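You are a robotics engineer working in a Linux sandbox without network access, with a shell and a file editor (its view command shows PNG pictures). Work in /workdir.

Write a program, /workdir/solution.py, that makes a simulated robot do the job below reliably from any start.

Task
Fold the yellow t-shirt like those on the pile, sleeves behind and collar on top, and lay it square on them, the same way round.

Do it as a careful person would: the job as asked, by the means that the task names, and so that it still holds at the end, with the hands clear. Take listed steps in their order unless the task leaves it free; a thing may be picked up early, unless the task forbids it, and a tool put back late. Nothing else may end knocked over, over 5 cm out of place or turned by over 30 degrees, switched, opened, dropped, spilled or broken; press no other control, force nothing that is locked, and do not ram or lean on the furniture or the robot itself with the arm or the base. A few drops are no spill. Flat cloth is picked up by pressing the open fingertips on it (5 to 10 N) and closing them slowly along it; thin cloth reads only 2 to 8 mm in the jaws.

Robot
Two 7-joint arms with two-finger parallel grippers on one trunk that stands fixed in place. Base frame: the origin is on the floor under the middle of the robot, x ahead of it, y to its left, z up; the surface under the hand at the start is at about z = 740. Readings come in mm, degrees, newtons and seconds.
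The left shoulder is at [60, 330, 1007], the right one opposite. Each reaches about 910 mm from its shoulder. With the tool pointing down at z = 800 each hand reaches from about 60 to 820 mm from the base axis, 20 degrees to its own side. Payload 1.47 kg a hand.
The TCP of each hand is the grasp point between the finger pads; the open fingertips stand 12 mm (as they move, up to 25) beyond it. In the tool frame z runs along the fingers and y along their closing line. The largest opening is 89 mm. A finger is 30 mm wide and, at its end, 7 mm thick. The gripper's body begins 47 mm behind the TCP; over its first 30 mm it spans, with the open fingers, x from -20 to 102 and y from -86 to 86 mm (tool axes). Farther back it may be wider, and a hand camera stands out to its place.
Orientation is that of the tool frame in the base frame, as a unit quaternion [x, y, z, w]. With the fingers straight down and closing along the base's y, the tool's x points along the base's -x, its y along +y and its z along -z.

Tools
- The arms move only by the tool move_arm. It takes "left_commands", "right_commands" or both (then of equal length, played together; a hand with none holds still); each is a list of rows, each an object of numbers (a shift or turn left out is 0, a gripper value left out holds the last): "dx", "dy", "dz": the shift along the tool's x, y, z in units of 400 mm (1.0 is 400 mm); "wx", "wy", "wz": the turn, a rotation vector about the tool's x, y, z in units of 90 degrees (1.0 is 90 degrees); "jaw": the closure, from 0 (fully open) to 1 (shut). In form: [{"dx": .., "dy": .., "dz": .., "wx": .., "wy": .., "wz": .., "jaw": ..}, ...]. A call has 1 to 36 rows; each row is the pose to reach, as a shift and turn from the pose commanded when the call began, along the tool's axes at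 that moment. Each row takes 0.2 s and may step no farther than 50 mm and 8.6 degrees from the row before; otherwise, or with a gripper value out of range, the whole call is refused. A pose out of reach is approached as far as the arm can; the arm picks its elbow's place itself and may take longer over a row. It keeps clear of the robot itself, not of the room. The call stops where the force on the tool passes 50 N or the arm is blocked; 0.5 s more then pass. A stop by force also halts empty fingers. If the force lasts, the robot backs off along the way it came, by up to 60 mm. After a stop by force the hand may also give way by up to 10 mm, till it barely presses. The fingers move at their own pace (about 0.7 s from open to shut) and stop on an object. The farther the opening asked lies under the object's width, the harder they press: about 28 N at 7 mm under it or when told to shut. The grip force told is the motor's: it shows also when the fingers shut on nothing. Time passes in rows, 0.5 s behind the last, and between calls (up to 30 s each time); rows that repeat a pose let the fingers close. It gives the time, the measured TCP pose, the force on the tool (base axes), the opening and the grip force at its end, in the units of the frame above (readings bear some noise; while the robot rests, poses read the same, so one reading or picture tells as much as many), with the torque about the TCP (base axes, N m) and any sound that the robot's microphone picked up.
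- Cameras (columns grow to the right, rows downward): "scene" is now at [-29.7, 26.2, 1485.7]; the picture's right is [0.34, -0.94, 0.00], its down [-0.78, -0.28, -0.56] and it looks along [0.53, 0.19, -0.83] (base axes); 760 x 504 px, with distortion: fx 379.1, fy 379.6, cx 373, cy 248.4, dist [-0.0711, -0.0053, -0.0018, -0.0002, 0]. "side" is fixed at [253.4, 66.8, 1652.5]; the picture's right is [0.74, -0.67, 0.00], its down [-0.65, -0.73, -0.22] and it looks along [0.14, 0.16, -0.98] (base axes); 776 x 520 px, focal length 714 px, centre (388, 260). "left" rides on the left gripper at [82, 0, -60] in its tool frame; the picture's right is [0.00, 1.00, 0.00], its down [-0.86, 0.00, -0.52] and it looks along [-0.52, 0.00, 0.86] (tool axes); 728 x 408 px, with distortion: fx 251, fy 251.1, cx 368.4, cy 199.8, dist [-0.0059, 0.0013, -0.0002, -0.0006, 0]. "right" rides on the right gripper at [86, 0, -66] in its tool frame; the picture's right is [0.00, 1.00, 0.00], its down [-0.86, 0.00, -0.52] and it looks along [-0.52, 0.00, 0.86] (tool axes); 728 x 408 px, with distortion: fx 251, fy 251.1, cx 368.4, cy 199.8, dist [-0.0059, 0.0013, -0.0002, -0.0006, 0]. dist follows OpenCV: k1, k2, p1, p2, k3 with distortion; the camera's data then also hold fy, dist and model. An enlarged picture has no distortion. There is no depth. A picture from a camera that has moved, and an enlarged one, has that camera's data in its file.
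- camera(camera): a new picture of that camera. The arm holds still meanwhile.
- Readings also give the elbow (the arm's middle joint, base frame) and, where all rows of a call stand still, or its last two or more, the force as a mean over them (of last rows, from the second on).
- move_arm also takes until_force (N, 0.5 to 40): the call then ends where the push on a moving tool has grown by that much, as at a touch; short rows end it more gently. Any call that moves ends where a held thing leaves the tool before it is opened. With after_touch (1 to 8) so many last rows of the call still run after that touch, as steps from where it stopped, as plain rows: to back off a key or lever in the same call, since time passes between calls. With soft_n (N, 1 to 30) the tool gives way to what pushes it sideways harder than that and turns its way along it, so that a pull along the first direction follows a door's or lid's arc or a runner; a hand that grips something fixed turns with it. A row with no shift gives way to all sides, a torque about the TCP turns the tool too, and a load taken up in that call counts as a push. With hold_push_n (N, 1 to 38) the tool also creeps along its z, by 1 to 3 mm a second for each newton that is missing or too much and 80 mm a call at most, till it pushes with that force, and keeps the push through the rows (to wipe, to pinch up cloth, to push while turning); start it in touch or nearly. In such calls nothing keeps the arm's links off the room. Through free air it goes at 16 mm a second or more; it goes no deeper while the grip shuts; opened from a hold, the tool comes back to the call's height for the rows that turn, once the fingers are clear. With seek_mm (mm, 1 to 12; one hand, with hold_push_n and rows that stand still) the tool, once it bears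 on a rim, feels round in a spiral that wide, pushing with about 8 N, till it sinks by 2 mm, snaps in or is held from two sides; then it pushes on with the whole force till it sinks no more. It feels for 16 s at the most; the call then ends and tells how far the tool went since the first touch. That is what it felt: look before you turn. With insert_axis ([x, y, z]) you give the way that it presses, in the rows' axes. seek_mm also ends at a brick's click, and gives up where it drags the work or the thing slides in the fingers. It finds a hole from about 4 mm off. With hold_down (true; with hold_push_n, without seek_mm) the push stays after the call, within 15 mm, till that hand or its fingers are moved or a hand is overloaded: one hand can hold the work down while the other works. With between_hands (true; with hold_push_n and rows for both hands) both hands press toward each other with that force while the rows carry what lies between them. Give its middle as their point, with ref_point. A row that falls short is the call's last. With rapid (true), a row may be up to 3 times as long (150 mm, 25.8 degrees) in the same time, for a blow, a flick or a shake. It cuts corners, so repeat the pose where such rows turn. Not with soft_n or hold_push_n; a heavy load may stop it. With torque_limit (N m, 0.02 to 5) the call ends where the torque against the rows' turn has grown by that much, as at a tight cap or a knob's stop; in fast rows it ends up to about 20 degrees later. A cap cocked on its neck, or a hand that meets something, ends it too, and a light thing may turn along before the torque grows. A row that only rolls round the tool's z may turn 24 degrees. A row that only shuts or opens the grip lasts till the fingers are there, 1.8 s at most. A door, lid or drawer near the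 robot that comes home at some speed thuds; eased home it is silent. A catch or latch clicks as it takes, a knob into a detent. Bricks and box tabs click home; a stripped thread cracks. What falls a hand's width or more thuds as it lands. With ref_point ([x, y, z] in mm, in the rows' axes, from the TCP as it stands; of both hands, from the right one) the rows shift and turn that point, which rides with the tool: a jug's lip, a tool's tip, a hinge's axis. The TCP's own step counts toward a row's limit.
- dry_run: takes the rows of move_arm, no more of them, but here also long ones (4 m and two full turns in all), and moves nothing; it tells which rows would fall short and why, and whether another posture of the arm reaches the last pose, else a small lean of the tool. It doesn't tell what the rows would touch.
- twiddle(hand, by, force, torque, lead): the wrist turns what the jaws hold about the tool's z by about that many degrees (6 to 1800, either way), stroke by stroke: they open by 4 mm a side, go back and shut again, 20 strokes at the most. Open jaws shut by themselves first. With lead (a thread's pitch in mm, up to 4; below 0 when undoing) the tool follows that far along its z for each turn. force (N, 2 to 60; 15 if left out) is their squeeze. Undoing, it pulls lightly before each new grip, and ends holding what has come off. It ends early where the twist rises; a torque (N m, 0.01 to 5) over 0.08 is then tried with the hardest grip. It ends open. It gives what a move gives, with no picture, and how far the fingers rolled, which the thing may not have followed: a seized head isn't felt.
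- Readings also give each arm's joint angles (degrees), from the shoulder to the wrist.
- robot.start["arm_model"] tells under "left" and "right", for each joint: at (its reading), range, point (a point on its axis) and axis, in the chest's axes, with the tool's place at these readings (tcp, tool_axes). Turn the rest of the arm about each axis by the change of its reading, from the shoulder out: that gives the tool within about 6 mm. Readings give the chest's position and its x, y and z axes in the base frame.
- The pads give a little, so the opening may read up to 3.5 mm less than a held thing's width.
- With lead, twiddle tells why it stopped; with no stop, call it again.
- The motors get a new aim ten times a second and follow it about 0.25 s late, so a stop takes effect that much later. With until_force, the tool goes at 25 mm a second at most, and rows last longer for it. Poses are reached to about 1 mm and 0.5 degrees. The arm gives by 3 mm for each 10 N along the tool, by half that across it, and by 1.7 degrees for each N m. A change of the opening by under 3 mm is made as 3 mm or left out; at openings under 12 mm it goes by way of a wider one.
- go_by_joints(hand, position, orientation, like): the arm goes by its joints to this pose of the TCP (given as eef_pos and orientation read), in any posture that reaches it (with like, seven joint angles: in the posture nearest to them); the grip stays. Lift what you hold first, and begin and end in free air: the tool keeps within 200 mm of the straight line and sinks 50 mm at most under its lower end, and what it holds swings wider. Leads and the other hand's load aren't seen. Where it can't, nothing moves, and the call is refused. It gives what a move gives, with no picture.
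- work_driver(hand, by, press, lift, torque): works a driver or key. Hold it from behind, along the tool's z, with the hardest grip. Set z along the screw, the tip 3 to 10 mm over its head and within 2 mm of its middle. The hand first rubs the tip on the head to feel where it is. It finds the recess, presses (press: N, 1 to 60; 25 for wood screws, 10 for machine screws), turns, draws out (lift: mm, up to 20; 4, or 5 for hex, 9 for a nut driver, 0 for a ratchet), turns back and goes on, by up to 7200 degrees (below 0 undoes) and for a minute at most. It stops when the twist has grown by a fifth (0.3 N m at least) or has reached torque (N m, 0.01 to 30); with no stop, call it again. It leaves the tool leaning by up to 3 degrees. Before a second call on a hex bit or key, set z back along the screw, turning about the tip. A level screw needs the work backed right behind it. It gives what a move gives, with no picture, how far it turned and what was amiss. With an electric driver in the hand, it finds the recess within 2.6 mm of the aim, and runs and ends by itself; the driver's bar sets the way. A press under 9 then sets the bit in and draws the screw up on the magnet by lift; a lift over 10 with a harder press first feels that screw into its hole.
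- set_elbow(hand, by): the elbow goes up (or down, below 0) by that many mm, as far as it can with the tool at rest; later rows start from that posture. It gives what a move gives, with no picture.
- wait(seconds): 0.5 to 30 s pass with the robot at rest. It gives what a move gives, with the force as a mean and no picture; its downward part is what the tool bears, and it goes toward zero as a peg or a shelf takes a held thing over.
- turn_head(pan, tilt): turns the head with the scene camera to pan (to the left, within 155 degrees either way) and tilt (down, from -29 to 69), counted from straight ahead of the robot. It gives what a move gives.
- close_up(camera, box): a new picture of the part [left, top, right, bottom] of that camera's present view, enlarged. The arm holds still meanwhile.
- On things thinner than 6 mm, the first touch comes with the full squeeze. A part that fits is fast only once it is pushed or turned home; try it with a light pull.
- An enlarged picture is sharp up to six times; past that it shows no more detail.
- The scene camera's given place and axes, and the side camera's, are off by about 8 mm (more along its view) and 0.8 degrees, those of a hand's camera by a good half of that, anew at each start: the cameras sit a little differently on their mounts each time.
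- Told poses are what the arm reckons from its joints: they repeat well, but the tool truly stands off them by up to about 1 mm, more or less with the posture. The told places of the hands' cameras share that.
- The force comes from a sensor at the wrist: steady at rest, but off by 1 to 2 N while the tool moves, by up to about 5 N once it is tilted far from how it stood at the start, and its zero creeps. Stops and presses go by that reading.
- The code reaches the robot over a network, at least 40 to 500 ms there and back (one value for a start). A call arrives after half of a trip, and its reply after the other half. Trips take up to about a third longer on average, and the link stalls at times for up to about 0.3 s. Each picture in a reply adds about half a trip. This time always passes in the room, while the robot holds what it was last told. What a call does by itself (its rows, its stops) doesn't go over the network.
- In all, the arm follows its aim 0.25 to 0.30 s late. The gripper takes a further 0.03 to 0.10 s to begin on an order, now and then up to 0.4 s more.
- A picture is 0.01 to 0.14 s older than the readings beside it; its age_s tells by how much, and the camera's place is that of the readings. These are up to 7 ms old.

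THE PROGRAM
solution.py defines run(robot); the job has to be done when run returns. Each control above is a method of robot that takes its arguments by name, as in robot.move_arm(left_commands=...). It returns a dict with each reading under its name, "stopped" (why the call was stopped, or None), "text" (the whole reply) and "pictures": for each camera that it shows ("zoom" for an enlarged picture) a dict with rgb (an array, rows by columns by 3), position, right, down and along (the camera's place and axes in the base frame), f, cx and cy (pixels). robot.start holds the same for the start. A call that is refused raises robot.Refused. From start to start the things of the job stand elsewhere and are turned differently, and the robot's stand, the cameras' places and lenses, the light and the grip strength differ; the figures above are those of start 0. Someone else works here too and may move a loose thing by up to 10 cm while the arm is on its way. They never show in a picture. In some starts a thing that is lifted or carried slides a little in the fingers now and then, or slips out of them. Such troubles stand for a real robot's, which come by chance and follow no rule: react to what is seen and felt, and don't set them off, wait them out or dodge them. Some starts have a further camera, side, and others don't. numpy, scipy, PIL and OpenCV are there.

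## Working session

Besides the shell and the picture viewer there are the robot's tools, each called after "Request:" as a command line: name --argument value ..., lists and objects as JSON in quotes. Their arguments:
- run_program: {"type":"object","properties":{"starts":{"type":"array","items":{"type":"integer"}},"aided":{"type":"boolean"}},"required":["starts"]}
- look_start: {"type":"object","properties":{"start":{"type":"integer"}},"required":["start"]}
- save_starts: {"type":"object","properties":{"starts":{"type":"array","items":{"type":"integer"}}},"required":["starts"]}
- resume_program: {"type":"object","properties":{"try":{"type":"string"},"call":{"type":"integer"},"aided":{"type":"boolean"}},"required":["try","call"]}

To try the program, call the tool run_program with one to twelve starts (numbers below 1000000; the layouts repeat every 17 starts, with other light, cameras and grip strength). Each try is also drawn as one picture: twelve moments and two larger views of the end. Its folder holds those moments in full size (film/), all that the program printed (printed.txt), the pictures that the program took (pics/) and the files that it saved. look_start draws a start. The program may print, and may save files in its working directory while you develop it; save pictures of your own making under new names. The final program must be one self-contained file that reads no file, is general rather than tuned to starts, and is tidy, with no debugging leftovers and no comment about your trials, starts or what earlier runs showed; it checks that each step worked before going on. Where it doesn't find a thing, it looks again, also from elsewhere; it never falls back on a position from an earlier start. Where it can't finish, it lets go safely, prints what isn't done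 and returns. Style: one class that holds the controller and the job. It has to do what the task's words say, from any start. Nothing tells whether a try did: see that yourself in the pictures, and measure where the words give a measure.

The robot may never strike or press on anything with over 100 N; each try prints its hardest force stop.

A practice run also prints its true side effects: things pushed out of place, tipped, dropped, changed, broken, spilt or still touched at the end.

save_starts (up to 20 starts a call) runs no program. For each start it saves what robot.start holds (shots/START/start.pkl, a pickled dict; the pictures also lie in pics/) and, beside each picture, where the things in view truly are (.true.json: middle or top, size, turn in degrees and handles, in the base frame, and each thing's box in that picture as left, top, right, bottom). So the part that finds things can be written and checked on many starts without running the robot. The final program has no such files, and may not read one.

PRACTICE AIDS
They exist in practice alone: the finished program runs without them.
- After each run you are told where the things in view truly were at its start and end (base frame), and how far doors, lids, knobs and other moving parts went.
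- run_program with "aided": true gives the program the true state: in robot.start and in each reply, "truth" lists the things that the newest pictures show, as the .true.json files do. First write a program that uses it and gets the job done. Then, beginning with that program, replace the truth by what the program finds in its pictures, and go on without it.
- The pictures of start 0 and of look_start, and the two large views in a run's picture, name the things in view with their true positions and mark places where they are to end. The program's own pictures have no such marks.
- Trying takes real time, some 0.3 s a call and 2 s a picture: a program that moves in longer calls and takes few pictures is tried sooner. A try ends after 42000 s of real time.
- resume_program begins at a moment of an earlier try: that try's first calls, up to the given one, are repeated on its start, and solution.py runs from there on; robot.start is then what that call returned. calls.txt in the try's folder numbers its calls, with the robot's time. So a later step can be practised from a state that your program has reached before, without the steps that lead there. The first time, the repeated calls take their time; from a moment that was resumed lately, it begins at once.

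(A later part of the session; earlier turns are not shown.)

View /workdir/dev/view/m.png

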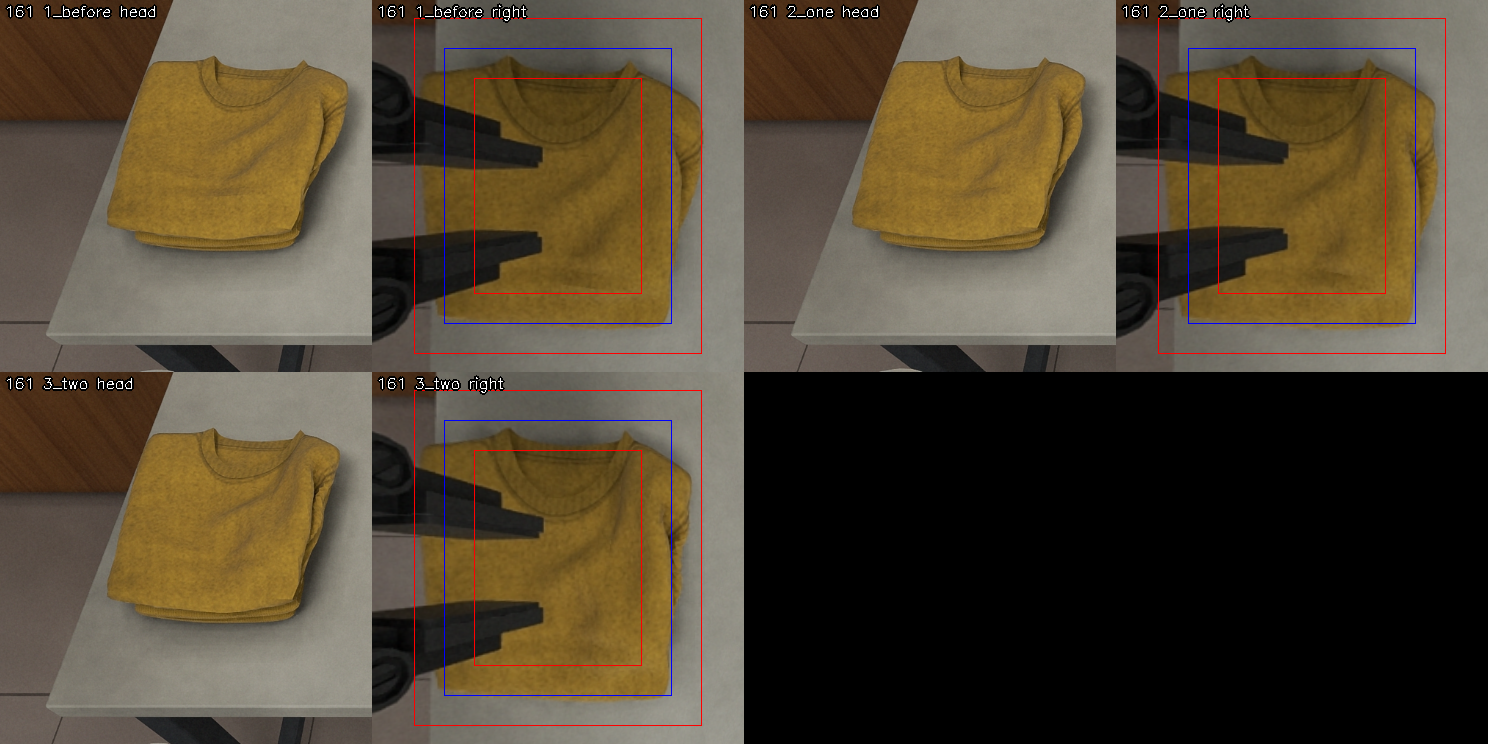

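```bash
cd /workdir && cp solution.py dev/exp1_full.py && cp dev/final_src.py solution.py && cmp solution.py dev/final_024.py && wc solution.py && sed -n 1,420p solution.py
```

```text
 1064  6693 55968 solution.py
"""Shake out a T-shirt, fold it like those on the pile and lay it on them.

Lengths are in mm, angles in degrees, places in the base frame. A garment's pose is (x, y, heading):
the point between the tips of its collar, and the direction from its hem to its collar. Points of the
pattern are (across, down) from there. A hand's aim is the place of its fingertips (xy, and z over the
table), the side to which its camera points, the lean of its fingers and their gap.
"""
from contextlib import suppress
from types import SimpleNamespace

import cv2
import numpy as np
from scipy import ndimage
from scipy.optimize import least_squares
from scipy.spatial.transform import Rotation

HANDS = ("left", "right")
SIDE = {"left": 1, "right": -1}
OTHER = {"left": "right", "right": "left"}
SHOULDER = {hand: np.array([60.0, 330.0 * SIDE[hand], 1007.0]) for hand in HANDS}
FULL_GAP = 89.0
LIGHT_GRIP = 0.6  # the least gap of jaws that hold cloth
FIRM_GRIP = 1.8  # the least gap of jaws that can bear the whole shirt
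FINGERTIP = 24.6  # beyond the TCP, with the jaws nearly shut
WRIST = 247.0  # behind the TCP
WRIST_OFFSET = 76.0
LEAST_STRETCH = 185.0  # of an arm, shoulder to wrist
MOST_STRETCH = 612.0
REACH = 828.0  # along the table, from under the shoulder
PARK = {"left": dict(xy=(330, 500), z=260, side=20.0, lean=(0, 0)),
        "right": dict(xy=(330, -620), z=260, side=-20.0, lean=(0, 0))}
UNDERPASS_LEANS = {"left": (45, 35), "right": (15, 0)}  # where a sleeve is taken and where it is laid
HEAD_POSES = ((0, 55), (30, 55), (-30, 55), (0, 42))

TABLE = 740.0
LENGTH = 445.0
SLEEVE_ROWS = (40, 215)
HEM_ROWS = (340, 470)
SLEEVE_MIRROR = 111.5  # how far across lie the lines over which sleeves and hem corners are turned
HEM_MIRROR = 87.0
PILE_HALF_WIDTH = 90.0
PILE_LENGTH = 218.0
PILE_HEIGHT = 42.0
STACK_HEIGHT = 62.0
COLLAR_ROOM = 10.0  # by which a collar's tips may stand out from the pile

MOST_ATTEMPTS = 12
TIME_FOR_NEATNESS = 480.0  # s; till then an untidy result is done over
TIME_FOR_ATTEMPTS = 750.0  # s

CELL = 2.0
GRID_X = np.arange(130.0, 1100.0, CELL)
GRID_Y = np.arange(-850.0, 760.0, CELL)


def unit(vector):
    return np.asarray(vector, float) / np.linalg.norm(vector)


def azimuth(vector):
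    return float(np.degrees(np.arctan2(vector[1], vector[0])))


def direction(angle):
    return np.array([np.cos(np.radians(angle)), np.sin(np.radians(angle))])


def wrap(angle):
    return (angle + 180) % 360 - 180


def mirrored_line(*corners, spacing=6.0):
    """Points along a line of the pattern, and along its mirror image."""
    corners = np.array(corners, float)
    half = np.vstack([np.linspace(a, b, max(2, int(np.linalg.norm(b - a) / spacing)), endpoint=False)
                      for a, b in zip(corners, corners[1:])])
    return np.vstack([half, half * [-1, 1]])


COLLAR = ((0, 15), (25, 13), (42, 0), (54, 8))
SHIRT_OUTLINE = np.vstack([mirrored_line(*COLLAR, (127, 41)), mirrored_line((157, 200), (155, 370), spacing=9)])
COLLAR_OUTLINE = mirrored_line(*COLLAR, (66, 13), spacing=4)
HEM_OUTLINE = mirrored_line((0, 0), (150, 0), (155, 8), (155, 130))
FOLDED_OUTLINE = mirrored_line(*COLLAR, (88, 22), (91, 35), (87, 205), (75, 215), (0, 218))
FRONT_NECKLINE = mirrored_line((0, 67), (14, 65), (27, 59), (38, 49), (45, 38), spacing=3)


def place(pose, points):
    """Where points of the pattern lie for a garment in this pose."""
    points = np.asarray(points, float)
    return pose[:2] + points[..., :1] * direction(pose[2] + 90) - points[..., 1:] * direction(pose[2])


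def unplace(pose, points):
    offset = np.asarray(points, float) - pose[:2]
    return np.stack([offset @ direction(pose[2] + 90), -offset @ direction(pose[2])], -1)


def at_height(points, z):
    points = np.asarray(points, float)
    return np.concatenate([points, np.full(points.shape[:-1] + (1,), float(z))], -1)


def project(picture, points):
    offset = np.asarray(points, float) - picture["position"]
    depth = offset @ picture["along"]
    depth = np.where(depth > 1, depth, np.nan)
    x, y = offset @ picture["right"] / depth, offset @ picture["down"] / depth
    if picture.get("dist") is not None:
        k1, k2, p1, p2, k3 = picture["dist"]
        r2 = x * x + y * y
        gain = np.where(r2 < 3.2, 1 + k1 * r2 + k2 * r2 ** 2 + k3 * r2 ** 3, np.nan)
        x, y = (x * gain + 2 * p1 * x * y + p2 * (r2 + 2 * x * x),
                y * gain + p1 * (r2 + 2 * y * y) + 2 * p2 * x * y)
    return np.stack([picture["cx"] + picture["f"] * x, picture["cy"] + picture.get("fy", picture["f"]) * y], -1)


def resample(picture, points):
    """The colours that a picture shows at a grid of points; black outside it."""
    pixels = np.nan_to_num(project(picture, points), nan=-9).astype(np.float32)
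    return cv2.remap(np.ascontiguousarray(picture["rgb"]), pixels[..., 0], pixels[..., 1], cv2.INTER_LINEAR)


def remounted(picture, error):
    """The picture with its camera shifted and turned along its own axes."""
    axes = np.array([picture[key] for key in ("right", "down", "along")]).T
    turned = axes @ Rotation.from_rotvec(error[3:], degrees=True).as_matrix()
    return dict(picture, position=picture["position"] + axes @ error[:3],
                right=turned[:, 0], down=turned[:, 1], along=turned[:, 2])


def find_fingertips(picture, tip, turn):
    """The pixel at which the shut fingertips' end shows, and how well they match there."""
    corners = np.array([[x, y, z] for x in (-15, 15) for y in (-7, 7) for z in (-22, 0)])
    expected = project(picture, tip)
    scale = picture["f"] / np.linalg.norm(tip - picture["position"])
    half = int(40 * scale)
    outline = project(picture, tip + turn.apply(corners)) - expected + half
    shape = np.zeros((2 * half, 2 * half), np.uint8)
    cv2.fillConvexPoly(shape, cv2.convexHull(np.round(outline * 8).astype(np.int32)), 1, shift=3)
    end = np.arange(2 * half)[:, None] > outline[:, 1].max() - 14 * scale
    inside = end & (shape > 0) & (cv2.distanceTransform(shape, cv2.DIST_L2, 5) < 4 * scale)
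    around = end & (shape == 0) & (cv2.distanceTransform(1 - shape, cv2.DIST_L2, 5) < 4 * scale)
    light = cv2.GaussianBlur(picture["rgb"], (0, 0), 1).max(2).astype(np.float32)
    dark = np.clip(2 - light / (0.35 * np.percentile(light, 70)), 0, 1).astype(np.float32)
    match = cv2.matchTemplate(dark, (inside / inside.sum() - around / around.sum()).astype(np.float32), cv2.TM_CCORR)
    rows, columns = np.indices(match.shape) + half
    match[np.hypot(columns - expected[0], rows - expected[1]) > 50 * scale] = -1
    best = np.unravel_index(match.argmax(), match.shape)
    return np.array([columns[best], rows[best]], float), float(match[best])


def yellow(colours):
    hsv = cv2.cvtColor(cv2.GaussianBlur(colours, (0, 0), 0.6), cv2.COLOR_RGB2HSV)
    mask = (hsv[..., 0] >= 16) & (hsv[..., 0] <= 32) & (hsv[..., 1] > 120) & (hsv[..., 2] > 25)
    return ndimage.binary_opening(mask, np.ones((2, 2)))


def table_grid(z):
    return at_height(np.stack(np.meshgrid(GRID_X, GRID_Y, indexing="ij"), -1), z)


def patches(mask, least=4000):
    """The connected parts of a mask of the table, largest first."""
    labels, _ = ndimage.label(mask)
    areas = np.bincount(labels.ravel())[1:] * CELL ** 2
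    found = []
    for label in np.argsort(-areas)[:np.sum(areas > least)] + 1:
        part = ndimage.binary_fill_holes(labels == label).astype(np.uint8)
        rows, columns = np.nonzero(part)
        outside = cv2.distanceTransform(1 - part, cv2.DIST_L2, 5) - cv2.distanceTransform(part, cv2.DIST_L2, 5)
        found.append(SimpleNamespace(points=np.c_[GRID_X[rows], GRID_Y[columns]], area=len(rows) * CELL ** 2,
                                     outside=(outside - 0.5 * np.sign(outside)) * CELL))
    return found


def beyond_edge(patch, points):
    """How far points lie outside a patch (below 0: inside it)."""
    cells = (np.asarray(points) - [GRID_X[0], GRID_Y[0]]) / CELL
    return ndimage.map_coordinates(patch.outside, np.moveaxis(cells, -1, 0), order=1, mode="nearest")


def fit_outline(patch, outline, headings=range(0, 360, 6), near=None, foot=None, spare=6):
    """The pose in which an outline best follows a patch's edge, and the share of it that does.

    The patch may be larger by spare. For a thick thing, foot tells where the points under the outline show.
    """
    def misfit(pose):
        points = place(pose, outline)
        off = beyond_edge(patch, points)
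        return off if foot is None else np.maximum(off, beyond_edge(patch, foot(points)))

    points, guesses = patch.points[::7], [] if near is None else [near]
    for heading in headings:
        across, down = unplace(np.array([0, 0, heading]), points).T
        top = down.min()
        for rows in (down < top + 25, down < top + 110, down > top + outline[:, 1].max() - 60):
            if rows.any():
                middle = (across[rows].min() + across[rows].max()) / 2
                guesses.append(np.r_[place(np.array([0, 0, heading]), (middle, top)), heading])
    guesses.sort(key=lambda pose: np.minimum(abs(misfit(pose)), 25).mean())
    fits = []
    for pose in guesses[:6]:
        for slack in (10, 3):
            pose = least_squares(misfit, pose, loss="cauchy", f_scale=slack, x_scale=[1, 1, 0.3], max_nfev=12).x
        off = misfit(pose)
        fits.append((pose, float(np.mean((off > -spare) & (off < 6))), np.minimum(abs(off), 12).mean()))
    return min(fits, key=lambda fit: fit[2])[:2]


def neckline(picture, pose, z):
    """How clearly the seam of the deep front neckline shows, and how far off its place in the pattern."""
    grid = np.stack(np.meshgrid(np.arange(-100.0, 101), np.arange(-20.0, 110), indexing="ij"), -1)
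    light = resample(picture, at_height(place(pose, grid), z)).astype(np.float32)[..., :2].sum(-1) + 1
    lines = np.clip(1 - cv2.GaussianBlur(light, (0, 0), 1.2) / cv2.GaussianBlur(light, (0, 0), 5), -0.05, 0.08)
    shifts = np.array([(across, down) for across in range(-44, 45, 2) for down in range(-24, 25)])
    lowest = FRONT_NECKLINE[0]
    seams = [lowest + (FRONT_NECKLINE - lowest) @ [[1, skew], [0, depth]]
             for depth in (0.7, 1, 1.35) for skew in (-0.2, 0, 0.2)]
    cells = np.round(np.array(seams)[:, None] + shifts[:, None] - grid[0, 0]).astype(int)
    strength = np.percentile(lines[cells[..., 0], cells[..., 1]], 30, axis=-1).max(0)
    return float(strength.max()), shifts[strength.argmax()]


def tip_of(points, outward, inset=14):
    """A point just inside the corner that lies farthest this way, and the direction in which that corner points."""
    end = points[np.argmax(points @ outward)]
    distance = np.linalg.norm(points - end, axis=1)
    way = unit(end - points[distance < 45].mean(0))
    near = points[distance < 28]
    reach = (near @ way).max()
    middle = near[near @ way > reach - 2 * inset].mean(0)
    return middle + way * (reach - inset - middle @ way), azimuth(way)


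def edge_of(points, through, outward):
    """Where a finger-wide lane through a point, followed in this direction, leaves the cloth."""
    offset = points - through
    lane = offset[abs(offset @ direction(outward + 90)) < 11] @ direction(outward)
    if len(lane) < 20:
        return None
    return through + direction(outward) * (np.sort(lane)[-6] + CELL / 2)


def tool_turn(camera_side, lean):
    """The tool with its camera at this azimuth and its fingers leaning by a level vector of degrees."""
    upright = Rotation.from_euler("xz", [180, camera_side], degrees=True)
    return Rotation.from_rotvec([lean[1], -lean[0], 0], degrees=True) * upright


def arm_stretch(hand, tip, turn):
    """The distance from shoulder to wrist, and the roll of the last joint."""
    x, y, z = turn.as_matrix().T
    reach = tip - (FINGERTIP + WRIST) * z - SHOULDER[hand]
    across = reach - (reach @ z) * z
    return np.hypot(reach @ z, np.linalg.norm(across) - WRIST_OFFSET), azimuth((across @ x, across @ y))


def within_reach(hand, tip, camera_side, lean):
    """The lean, with as much more of it from or to the shoulder as the arm needs to get there."""
    def stretch(lean):
        return arm_stretch(hand, tip, tool_turn(camera_side, lean))[0]

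    cramped = stretch(lean) < LEAST_STRETCH
    way = unit((tip - SHOULDER[hand])[:2]) * (-1 if cramped else 1)
    extra = 0.0
    for step in (8, 2, 0.5):
        while extra < 85 and (stretch(lean + extra * way) < LEAST_STRETCH if cramped
                              else stretch(lean + extra * way) > MOST_STRETCH):
            extra += step
        extra = max(0.0, extra - step)
    return lean + extra * way


def splayed(lean, bearing):
    """Leans for two hands close together, which keep their bodies apart."""
    return {hand: np.asarray(lean) - SIDE[hand] * 10 * direction(bearing) for hand in HANDS}


def tip_drop(turn, gap):
    """How far the lowest corner of the fingertips lies under their middle."""
    x, y, _ = turn.as_matrix().T
    return 13 * abs(x[2]) + (gap / 2 + 5) * abs(y[2])


class ShirtFolder:
    def __init__(self, robot):
        self.robot = robot
        self.state = dict(robot.start)
        self.aim = {hand: dict(side=0.0, gap=FULL_GAP) for hand in HANDS}
        for hand in HANDS:
            self.take_stock(hand)
        self.scene = None
        self.mount = np.zeros(6)
        self.pile = None
        self.front = None
        self.on_pile = False
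        self.vain_searches = 0
        self.flaws = []

    def require(self, condition, trouble):
        if not condition:
            raise RuntimeError(trouble)

    def want(self, condition, flaw):
        """A matter of neatness: worth starting over while there is time, and reported after that."""
        if not condition:
            self.require(self.state["t"] > TIME_FOR_NEATNESS, flaw)
            self.flaws.append(flaw)

    # ---- arms ----

    def call(self, control, **arguments):
        reply = getattr(self.robot, control)(**arguments)
        self.state.update(reply)
        return reply

    def turn(self, hand):
        return Rotation.from_quat(self.state[hand + "_orientation"])

    def tip(self, hand):
        return self.state[hand + "_eef_pos"] + self.turn(hand).apply([0, 0, FINGERTIP])

    def twist(self, hand):
        """The roll of the upper arm."""
        return self.state[hand + "_joint angles"][2]

    def width(self):
        return float(np.linalg.norm(self.tip("left") - self.tip("right")))

    def bearing(self):
        return azimuth(self.tip("left") - self.tip("right"))

    def holds(self, *hands, least=LIGHT_GRIP):
        return all(least < self.state[hand + "_finger_gap"] < 12 and self.aim[hand]["gap"] == 0 for hand in hands)

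    def pose_for(self, aim):
        """TCP, turn and gap for an aim; its height is that of the fingertips' lowest corner."""
        turn = tool_turn(aim["side"], aim["lean"])
        tip = np.r_[aim["xy"], TABLE + aim["z"] + tip_drop(turn, aim["gap"])]
        return tip - turn.apply([0, 0, FINGERTIP]), turn, aim["gap"]

    def resolved(self, hand, aim, change):
        """The changed aim, leaning as it must for the arm to get there."""
        aim = dict(aim, **change)
        aim["xy"], aim["lean"] = np.array(aim["xy"], float), np.array(aim["lean"], float)
        out = aim["xy"] - SHOULDER[hand][:2]
        self.require("xy" not in change or aim["z"] > 140 or np.linalg.norm(out) < REACH + 8, "the shirt lies out of reach")
        aim["side"] = azimuth(out) + wrap(aim["side"] - azimuth(out))
        aim["lean"] = within_reach(hand, np.r_[aim["xy"], TABLE + aim["z"] + 6], aim["side"], aim["lean"])
        return aim

    def plan(self, legs):
        """Rows for each hand. A leg gives changes of the hands' aims, and may give a step length and least rows."""
        def load(a, b, step):
            tip_step = a[0] + a[1].apply([0, 0, FINGERTIP]) - b[0] - b[1].apply([0, 0, FINGERTIP])
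            return max(np.linalg.norm(a[0] - b[0]) / min(2 * step, 135), np.linalg.norm(tip_step) / step,
                       np.degrees((a[1].inv() * b[1]).magnitude()) / (20 if step > 60 else 14))

        def path(start, end, count):
            return [self.pose_for({key: start[key] + (end[key] - start[key]) * k / count for key in end})
                    for k in range(count + 1)]

        hands = [hand for hand in HANDS if any(hand in leg for leg in legs)]
        aims = {hand: self.aim[hand] for hand in hands}
        rows = {hand: [] for hand in hands}
        for leg in legs:
            ends = {hand: self.resolved(hand, aims[hand], leg.get(hand, {})) for hand in hands}
            count = leg.get("rows", 1)
            while True:
                paths = {hand: path(aims[hand], ends[hand], count) for hand in hands}
                most = max(load(a, b, leg.get("step", 45)) for poses in paths.values() for a, b in zip(poses, poses[1:]))
                if most <= 1:
                    break
                count = max(count + 1, int(count * most))
            for hand in hands:
                rows[hand] += paths[hand][1:]
            aims = ends
        return rows, aims

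    def commands(self, rows):
        commands = {}
        for hand, poses in rows.items():
            origin, back = np.array(self.state[hand + "_eef_pos"]), self.turn(hand).inv()
            commands[hand + "_commands"] = [
                dict(zip(("dx", "dy", "dz", "wx", "wy", "wz", "jaw"),
                         np.r_[back.apply(tcp - origin) / 400, (back * turn).as_rotvec(degrees=True) / 90,
                               np.clip(1 - gap / FULL_GAP, 0, 1)].tolist())) for tcp, turn, gap in poses]
        return commands

    def take_stock(self, hand):
        """Sets the aim to where the hand is."""
        turn, tip, aim = self.turn(hand), self.tip(hand), self.aim[hand]
        fingers = turn.apply([0, 0, 1])
        lean = fingers[:2] / max(np.linalg.norm(fingers[:2]), 1e-9) * np.degrees(np.arccos(np.clip(-fingers[2], -1, 1)))
        side = azimuth(((tool_turn(0, lean) * tool_turn(0, (0, 0)).inv()).inv() * turn).apply([1, 0, 0]))
        self.aim[hand] = dict(xy=tip[:2], z=tip[2] - TABLE - tip_drop(turn, aim["gap"]),
                              side=aim["side"] + wrap(side - aim["side"]), lean=lean, gap=aim["gap"])

    def go(self, *legs, **options):
        """Plays the legs; true if the hands got to their ends."""
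        rows, aims = self.plan(legs)
        count = len(next(iter(rows.values())))
        share = int(np.ceil(count / np.ceil(count / 30)))
        for first in range(0, count, share):
            part = {hand: poses[first:first + share] for hand, poses in rows.items()}
            try:
                stopped = self.call("move_arm", **self.commands(part), **(options or {"rapid": True}))["stopped"]
            except self.robot.Refused:
                stopped = "refused"
            if stopped:
                break
        self.aim.update(aims)
        missed = [hand for hand in rows if np.linalg.norm(self.state[hand + "_eef_pos"] - rows[hand][-1][0]) > 8]
        for hand in rows:
            if stopped or options or hand in missed:
                self.aim[hand]["gap"] = part[hand][-1][2]
                self.take_stock(hand)
        self.require("blocked" not in str(stopped), "an arm was blocked")
        return not stopped and (bool(options) or not missed)
```

```bash
cd /workdir && sed -n 420,760p dev/final_src.py
```

```text
        return not stopped and (bool(options) or not missed)

    def go_by_joints(self, hand, **change):
        """Takes a hand to an aim in a posture with the elbow up and the wrist in the middle of its range."""
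        aim = self.resolved(hand, dict(self.aim[hand], side=0.0, lean=(0, 0)), change)
        tcp, turn, _ = self.pose_for(aim)
        away = azimuth(tcp - SHOULDER[hand])
        like = [-SIDE[hand] * away, 0, 0, 100, 0, 80, -SIDE[hand] * wrap(away - aim["side"])]
        try:
            self.call("go_by_joints", hand=hand, position=tcp.tolist(), orientation=turn.as_quat().tolist(), like=like)
        except self.robot.Refused:
            self.go({"step": 80, hand: aim})
            return
        self.aim[hand] = aim
        if np.linalg.norm(self.state[hand + "_eef_pos"] - tcp) > 8:
            self.take_stock(hand)

    def raised(self, hands, by):
        return {hand: dict(z=self.aim[hand]["z"] + by) for hand in hands}

    def pair(self, middle, width, z, bearing=90, **more):
        """Aims for both hands, with the left one in this direction from the right."""
        return {hand: dict(xy=np.asarray(middle) + SIDE[hand] * width / 2 * direction(bearing), z=z,
                           **{key: value[hand] if isinstance(value, dict) else value for key, value in more.items()})
                for hand in HANDS}

    def park(self, *first, hands=HANDS):
        """Plays these legs and takes the hands out of the camera's view; one by one, if the arms hinder each other.

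        An arm that has gathered a twist is straightened there.
        """
        if not self.go(*first, {"step": 130, **{hand: PARK[hand] for hand in hands}}):
            for hand in [*hands, *hands]:
                if not self.parked(hand):
                    self.go({hand: dict(z=max(self.aim[hand]["z"], 70))}, {"step": 80, hand: PARK[hand]})
        for hand in hands:
            if self.parked(hand) and not -40 < self.twist(hand) < 18:
                self.go_by_joints(hand, **PARK[hand])

    def parked(self, hand):
        return np.linalg.norm(self.aim[hand]["xy"] - PARK[hand]["xy"]) < 30

    # ---- eyes ----

    def picture(self, points=None):
        """A picture of the head's camera, enlarged to these points if any are given."""
        if points is None:
            self.scene = self.call("camera", camera="scene")["pictures"]["scene"]
            return remounted(self.scene, self.mount)
        height, width = self.scene["rgb"].shape[:2]
        pixels = project(remounted(self.scene, self.mount), points).reshape(-1, 2)
        low = np.clip(np.nanmin(pixels, 0), 0, [width - 60, height - 40])
        high = np.clip(np.nanmax(pixels, 0), low + [60, 40], [width, height])
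        box = np.r_[low, high].astype(int).tolist()
        return remounted(self.call("close_up", camera="scene", box=box)["pictures"]["zoom"], self.mount)

    def face(self, pan, tilt):
        self.call("turn_head", pan=float(pan), tilt=float(tilt))
        return self.picture()

    def calibrate(self):
        """Finds how the head's camera sits on its mount, from where it sees the fingertips."""
        sightings = []
        for spots in (((600, 200, 165), (520, -500, 135)), ((520, 50, 185), (680, -400, 135)),
                      ((500, 100, 285), (450, -300, 285))):
            self.go({"step": 120, **{hand: dict(xy=spot[:2], z=spot[2], gap=0) for hand, spot in zip(HANDS, spots)}},
                    {"rows": 1})
            for hand in HANDS:
                tip = self.tip(hand)
                margin = 42 * np.linalg.norm(tip - self.scene["position"]) / self.scene["f"]
                picture = self.picture([tip + sign * margin * (1.5 * self.scene["right"] + self.scene["down"])
                                        for sign in (-1, 1)])
                pixel, match = find_fingertips(picture, tip, self.turn(hand))
                if match > 0.6:
                    sightings.append((picture, tip, pixel))

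        def misfit(error):
            seen = [(project(remounted(picture, error), tip) - pixel) * np.linalg.norm(tip - picture["position"])
                    / picture["f"] / 0.7 for picture, tip, pixel in sightings]
            return np.concatenate(seen + [error / [8, 8, 8, 0.8, 0.8, 0.8]])

        self.mount = least_squares(misfit, np.zeros(6), loss="soft_l1", f_scale=2.0).x

    def find_pile(self, picture, least, near=None):
        """The pose of the pile's top shirt, or None; its neckline tells which way round it lies."""
        eye, top = picture["position"], TABLE + PILE_HEIGHT - 6

        def foot(points):
            return eye[:2] + (points - eye[:2]) * (eye[2] - top) / (eye[2] - TABLE - 10)

        turns = [range(a - 42, a + 43, 6) for a in (0, 90, 180, 270)] if near is None else [near[2] + np.arange(-30, 31, 6)]
        best = None
        for patch in patches(yellow(resample(picture, table_grid(top))), 25000):
            if near is not None and beyond_edge(patch, place(near, [(0, PILE_LENGTH / 2)]))[0] > 60:
                continue
            poses, shares = zip(*(fit_outline(patch, FOLDED_OUTLINE, headings, near, foot) for headings in turns))
            if max(shares) > least:
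                least, best = max(shares), max(poses, key=lambda pose: neckline(picture, pose, top + 4)[0])
        return best

    def track_pile(self, picture):
        pile = None if self.on_pile else self.find_pile(picture, 0.7, near=self.pile)
        if pile is not None:
            self.pile = pile

    def pile_picture(self):
        corners = place(self.pile, [(across, down) for across in (-200, 200) for down in (-110, 330)])
        return self.picture(at_height(corners, TABLE + PILE_HEIGHT))

    def pile_side(self):
        """How far to the left the pile begins."""
        return place(self.pile, FOLDED_OUTLINE)[:, 1].min()

    def lane(self):
        """The y along which the shirt is laid out, clear of the pile."""
        return min(self.pile_side() - 280, 0)

    def find_front_edge(self, picture):
        """How far ahead the table begins."""
        colours = resample(picture, table_grid(TABLE))[:, (GRID_Y > -250) & (GRID_Y < self.pile[1])]
        lab = cv2.cvtColor(cv2.GaussianBlur(colours, (0, 0), 0.8), cv2.COLOR_RGB2LAB).astype(float)
        change = np.percentile(np.linalg.norm((lab[6:] - lab[:-6]) * [1, 3, 3], axis=-1), 30, axis=1)
        ahead = GRID_X[3:-3]
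        change[ahead > place(self.pile, FOLDED_OUTLINE)[:, 0].min()] = 0
        return ahead[change > 0.5 * change.max()].max() + 2

    def yellow_beside_pile(self, picture, z, margin, pile_height):
        """What shows yellow at this height over the table, but for the pile with a margin round it."""
        grid, eye = table_grid(TABLE + z), picture["position"]
        rim = place(self.pile, [(across * (PILE_HALF_WIDTH + margin), down)
                                for across in (-1, 1) for down in (-COLLAR_ROOM - margin, PILE_LENGTH + margin)])
        rim = np.vstack([eye[:2] + (rim - eye[:2]) * (eye[2] - TABLE - z) / (eye[2] - TABLE - height)
                         for height in (0, pile_height)])
        hidden = np.zeros(grid.shape[:2], np.uint8)
        cv2.fillConvexPoly(hidden, cv2.convexHull(((rim - grid[0, 0, :2]) / CELL)[:, ::-1].astype(np.int32)), 1)
        on_table = (grid[..., 0] > self.front - 40) & (grid[..., 0] < self.front + 700) & (grid[..., 1] < self.pile[1] + 150)
        return yellow(resample(picture, grid)) & on_table & (hidden == 0)

    def loose_cloth(self, z=4, least=4000):
        picture = self.picture([(x, y, TABLE) for x in (self.front - 40, self.front + 620)
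                                for y in (self.lane() - 480, self.pile[1] + 170)])
        self.track_pile(picture)
        return patches(self.yellow_beside_pile(picture, z, 13, PILE_HEIGHT), least)

    def look(self, z=4):
        """The loose shirt as a patch of the table; where it doesn't show, the head looks round."""
        found = self.loose_cloth(z)
        if not found:
            for pan, tilt in HEAD_POSES:
                found = found or patches(self.yellow_beside_pile(self.face(pan, tilt), z, 13, PILE_HEIGHT))
            self.face(*HEAD_POSES[0])
        self.vain_searches = 0 if found else self.vain_searches + 1
        self.require(found, "the loose shirt is not to be seen on the table")
        return found[0]

    def front_neckline(self, pose, z):
        """How far off its place in the pattern the front neckline shows, or None."""
        corners = place(pose, [(across, down) for across in (-130, 130) for down in (-40, 150)])
        strength, shift = neckline(self.picture(at_height(corners, TABLE + z)), pose, TABLE + z)
        return shift if strength > 0.025 else None

    def takeable(self, cloth, hand):
        """The points of the cloth that lie on the table, in this hand's reach and clear of the pile."""
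        across, down = unplace(self.pile, cloth.points).T
        clear = (abs(across) > PILE_HALF_WIDTH + 25) | (abs(down - PILE_LENGTH / 2) > PILE_LENGTH / 2 + 25)
        near = np.linalg.norm(cloth.points - SHOULDER[hand][:2], axis=1) < REACH
        points = cloth.points[clear & near & (cloth.points[:, 0] > self.front + 4)]
        self.require(len(points) > 200, "the shirt lies out of reach")
        return points

    def margins(self, cloth, pose, rows):
        """How far the cloth reaches out on each hand's side within these rows of the pattern."""
        across, down = unplace(pose, cloth.points).T
        across = across[(down > rows[0]) & (down < rows[1])]
        self.require(len(across) > 100, "the shirt has shifted")
        return {hand: np.percentile(-SIDE[hand] * across, 99.7) for hand in HANDS}

    def collar_end(self, cloth, pose):
        """The row of the pattern in which the cloth begins."""
        across, down = unplace(pose, cloth.points).T
        self.require(np.sum(abs(across) < 60) > 100, "the shirt has shifted")
        return np.percentile(down[abs(across) < 60], 0.3)

    def find_collar(self, cloth, pose):
        """The pose, shifted to where the collar lies now."""
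        guess = np.r_[place(pose, (0, self.collar_end(cloth, pose) - 3)), pose[2]]
        return np.r_[fit_outline(cloth, COLLAR_OUTLINE, (), guess)[0][:2], pose[2]]

    def outermost(self, cloth, pose, side, hand, rows, slant=0):
        """The spot for a hand to pinch where the cloth reaches farthest out on one side, within rows of the pattern."""
        points = self.takeable(cloth, hand)
        down = unplace(pose, points)[:, 1]
        points = points[(down > rows[0]) & (down < rows[1])]
        self.require(len(points) > 100, "the shirt has shifted")
        outward = pose[2] - SIDE[side] * (90 + slant)
        reach = points @ direction(outward)
        edge = edge_of(points, points[reach > reach.max() - 14].mean(0), outward)
        self.require(edge is not None, "the shirt's edge is ragged")
        return edge - 7 * direction(outward)

    # ---- handling cloth ----

    def grip_at(self, hand, xy, outward, side=0, tilt=6, slack=40):
        """A grip that closes about along a direction, its outer finger lower and its camera near this side."""
        tip = np.r_[xy, TABLE + 6]
        choices = sorted((abs(off) + 0.8 * abs(lean) + 0.25 * abs(wrap(outward + off + flip - side)), off, flip, lean)
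                         for off in range(-slack, slack + 1, 5) for flip in (90, -90) for lean in range(-20, 51, 5))
        for _, off, flip, lean in choices:
            camera_side = outward + off + flip
            lean = lean * direction(camera_side) - tilt * direction(outward + off)
            stretch, roll = arm_stretch(hand, tip, tool_turn(camera_side, lean))
            if LEAST_STRETCH <= stretch <= MOST_STRETCH and abs(roll) < 140:
                return dict(xy=xy, side=camera_side, lean=lean)
        return dict(xy=xy, side=azimuth(tip - SHOULDER[hand]), lean=(0, 0))

    def pinch(self, grips, gap=26, thickness=6, over=80, push=7, least=FIRM_GRIP):
        """Presses the open fingertips on the cloth and closes them slowly along it; true if every hand holds enough."""
        above = {hand: dict(grip, z=over, gap=gap) for hand, grip in grips.items()}
        self.go({"step": 130, **above}, {"step": 50, **{hand: dict(z=thickness + 3) for hand in grips}})
        if any(np.linalg.norm(self.tip(hand)[:2] - above[hand]["xy"]) > 12 or self.aim[hand]["z"] > thickness + 30
               for hand in grips):
            return False
        gaps = [gap] * 3 + list(np.linspace(gap, 15, 2 + int((gap - 15) / 7))) + [0] * 3
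        self.go(*({hand: dict(xy=self.aim[hand]["xy"] + 0.6 * (-1) ** k * direction(self.aim[hand]["side"]), gap=opening)
                   for hand in grips} for k, opening in enumerate(gaps)), hold_push_n=push)
        if any(self.state[hand + "_gripper_force"] < 15 for hand in grips):
            self.call("wait", seconds=0.5)
        return self.holds(*grips, least=least)

    def letting_go(self, hands, sweep=None):
        """The legs that open the hands, brush the held edge flat and lift clear."""
        legs = [{hand: dict(gap=22, z=self.aim[hand]["z"] + rise) for hand in hands} for rise in (0.7, 1.5)]
        if sweep:
            legs.append({"step": 20, **{hand: dict(xy=self.aim[hand]["xy"] + sweep[hand]) for hand in hands}})
        return legs + [self.raised(hands, 70)]

    def turn_over(self, ends, bow):
        """Carries what the hands hold to these aims, in arcs that rise by this share of their span."""
        spans = {hand: np.linalg.norm(end["xy"] - self.aim[hand]["xy"]) for hand, end in ends.items()}
        count = max(4, int(np.ceil(max(spans.values()) / 28)))
        legs = [{} for _ in range(count)]
        for hand, end in ends.items():
            start = self.aim[hand]
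            end = {"lean": start["lean"] - (start["lean"] @ direction(start["side"])) * direction(start["side"]), **end}
            for share, leg in zip(np.arange(1, count + 1) / count, legs):
                leg[hand] = {key: start[key] + (end[key] - start[key]) * (1 - np.cos(np.pi * share)) / 2 for key in end}
                leg[hand]["z"] = start["z"] + (end["z"] - start["z"]) * share + bow * spans[hand] * np.sin(np.pi * share)
        return self.go(*legs)

    def put_down(self, held):
        """Lifts the shirt clear with these hands and lays it on the free part of the table; true once it lies there."""
        free = [hand for hand in HANDS if hand not in held]
        if all(self.aim[hand]["z"] < 35 for hand in held):
            return True
        if free:
            self.park(*self.letting_go(free), hands=free)
        middle = np.mean([self.aim[hand]["xy"] for hand in held], 0)
        spots = {hand: self.aim[hand]["xy"] - middle + [max(self.front + 120, 420), self.lane()] for hand in held}
        self.on_pile = False
        return self.go({"step": 60, **{hand: dict(z=max(self.aim[hand]["z"], 540 if free else 380)) for hand in held}},
                       {"step": 80, **{hand: dict(xy=spots[hand]) for hand in held}}, {"rows": 2},
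                       {"step": 60, **{hand: dict(xy=spots[hand] + [200, 0], z=30, lean=(0, 0)) for hand in held}})

    def clear_away(self):
        """Leaves the shirt on the table and parks the hands, from wherever the work broke off."""
        for most in (2, 1, 1):
            with suppress(Exception):
                if self.put_down([hand for hand in HANDS if self.holds(hand)][:most]):
                    break
        for _ in range(2):
            with suppress(Exception):
                self.park(*self.letting_go(HANDS))
                break
        for hand in HANDS:
            if not self.parked(hand):
                with suppress(Exception):
                    self.go({hand: dict(z=max(self.aim[hand]["z"], 200), gap=22)})
                    self.go_by_joints(hand, **PARK[hand])

    # ---- spreading ----

    def draw_out(self, hand, xy, way, thickness=12):
        """Takes the shirt by one spot, lets it hang well over the table and lays it out behind the hand."""
        for gap, deeper in ((24, 0), (36, 8), (44, 18)):
            grip = self.grip_at(hand, xy - deeper * direction(way), way + 90, -60 * SIDE[hand], tilt=0, slack=90)
            if self.pinch({hand: grip}, gap, thickness, over=130):
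                break
            self.go(*self.letting_go([hand]))
        else:
            return False
        near = max(self.front + 100, 330)
        far = min(near + 340, 780)
        start, end = np.array([[near, -360], [far, 70]] if hand == "left" else [[near, -10], [far, -440]])
        self.go(self.raised([hand], 90),
                {"step": 100, hand: dict(xy=start, z=530, side=-100 * SIDE[hand], lean=(0, 0))}, {"rows": 1},
                {"step": 60, hand: dict(xy=(start + end) / 2, z=280, side=-115 * SIDE[hand], lean=(0, 0))},
                {"step": 60, hand: dict(xy=end, z=20, side=-125 * SIDE[hand], lean=(0, 0))})
        return self.holds(hand)

    def take_corner(self, hand, cloth, outward):
        """Pinches the corner that lies farthest this way, and deeper in if that misses."""
        for inset in (16, 24, 32):
            xy, way = tip_of(self.takeable(cloth, hand), outward, inset)
            if self.pinch({hand: self.grip_at(hand, xy, way + 90, -90, tilt=0, slack=90)}, thickness=8):
                return
            self.park(*self.letting_go([hand]), hands=[hand])
            cloth = self.look()
        self.require(False, "the pinches at a corner missed")

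    def take_by_two_corners(self, cloth):
        """Draws the shirt out with one hand and takes its far end with the other."""
        middle = cloth.points.mean(0)
        hand = "left" if np.linalg.norm(middle - SHOULDER["left"][:2]) < 700 else "right"
        points = self.takeable(cloth, hand)
        farthest = points[np.argmax(np.linalg.norm(points - middle, axis=1))]
        self.require(self.draw_out(hand, *tip_of(points, unit(farthest - middle), 12)), "the shirt did not come along")
        cloth, held = self.look(), self.tip(hand)[:2]
        farthest = cloth.points[np.argmax(np.linalg.norm(cloth.points - held, axis=1))]
        self.take_corner(OTHER[hand], cloth, unit(farthest - held))

    def hang_and_lay(self, length, free_end, sides, width=None, slant=0):
        """Lets the shirt hang taut from both hands and lays it down away from the robot, drawing it smooth."""
        def at(ahead, z, lean):
            return self.pair(np.array([free_end, self.lane() - slant]) + ahead * direction(slant), apart, z, 90 + slant,
                             side={hand: sides[hand] + slant for hand in HANDS}, lean=-lean * direction(slant))

        back = max(-75, 215 - free_end)
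        lean = max(0, (330 - free_end - back) / 5)
        apart = width or self.width() - 10
        self.go(self.raised(HANDS, 50), {"step": 85, **at(back, length + 25, lean)})
        if width is None and self.holds(*HANDS):
            apart = max(self.width() + 10, 495)
            self.go({"step": 5, **at(back, length + 25, lean)}, until_force=2.0)
        self.require(self.holds(*HANDS), "the shirt slipped out of the fingers")
        apart = self.width() - 4
        self.go({"rows": 2}, {"step": 48, **at(back + 0.42 * (length - back), 0.64 * length, 0)},
                {"step": 48, **at(length - 18, 32, 20)}, at(length, 6, 20))
        self.require(self.holds(*HANDS), "the shirt slipped out of the fingers")

    def free_hem(self):
        """Trades corners till the shirt lies with its hem stretched out free; gives the cloth and the hem's pose."""
```

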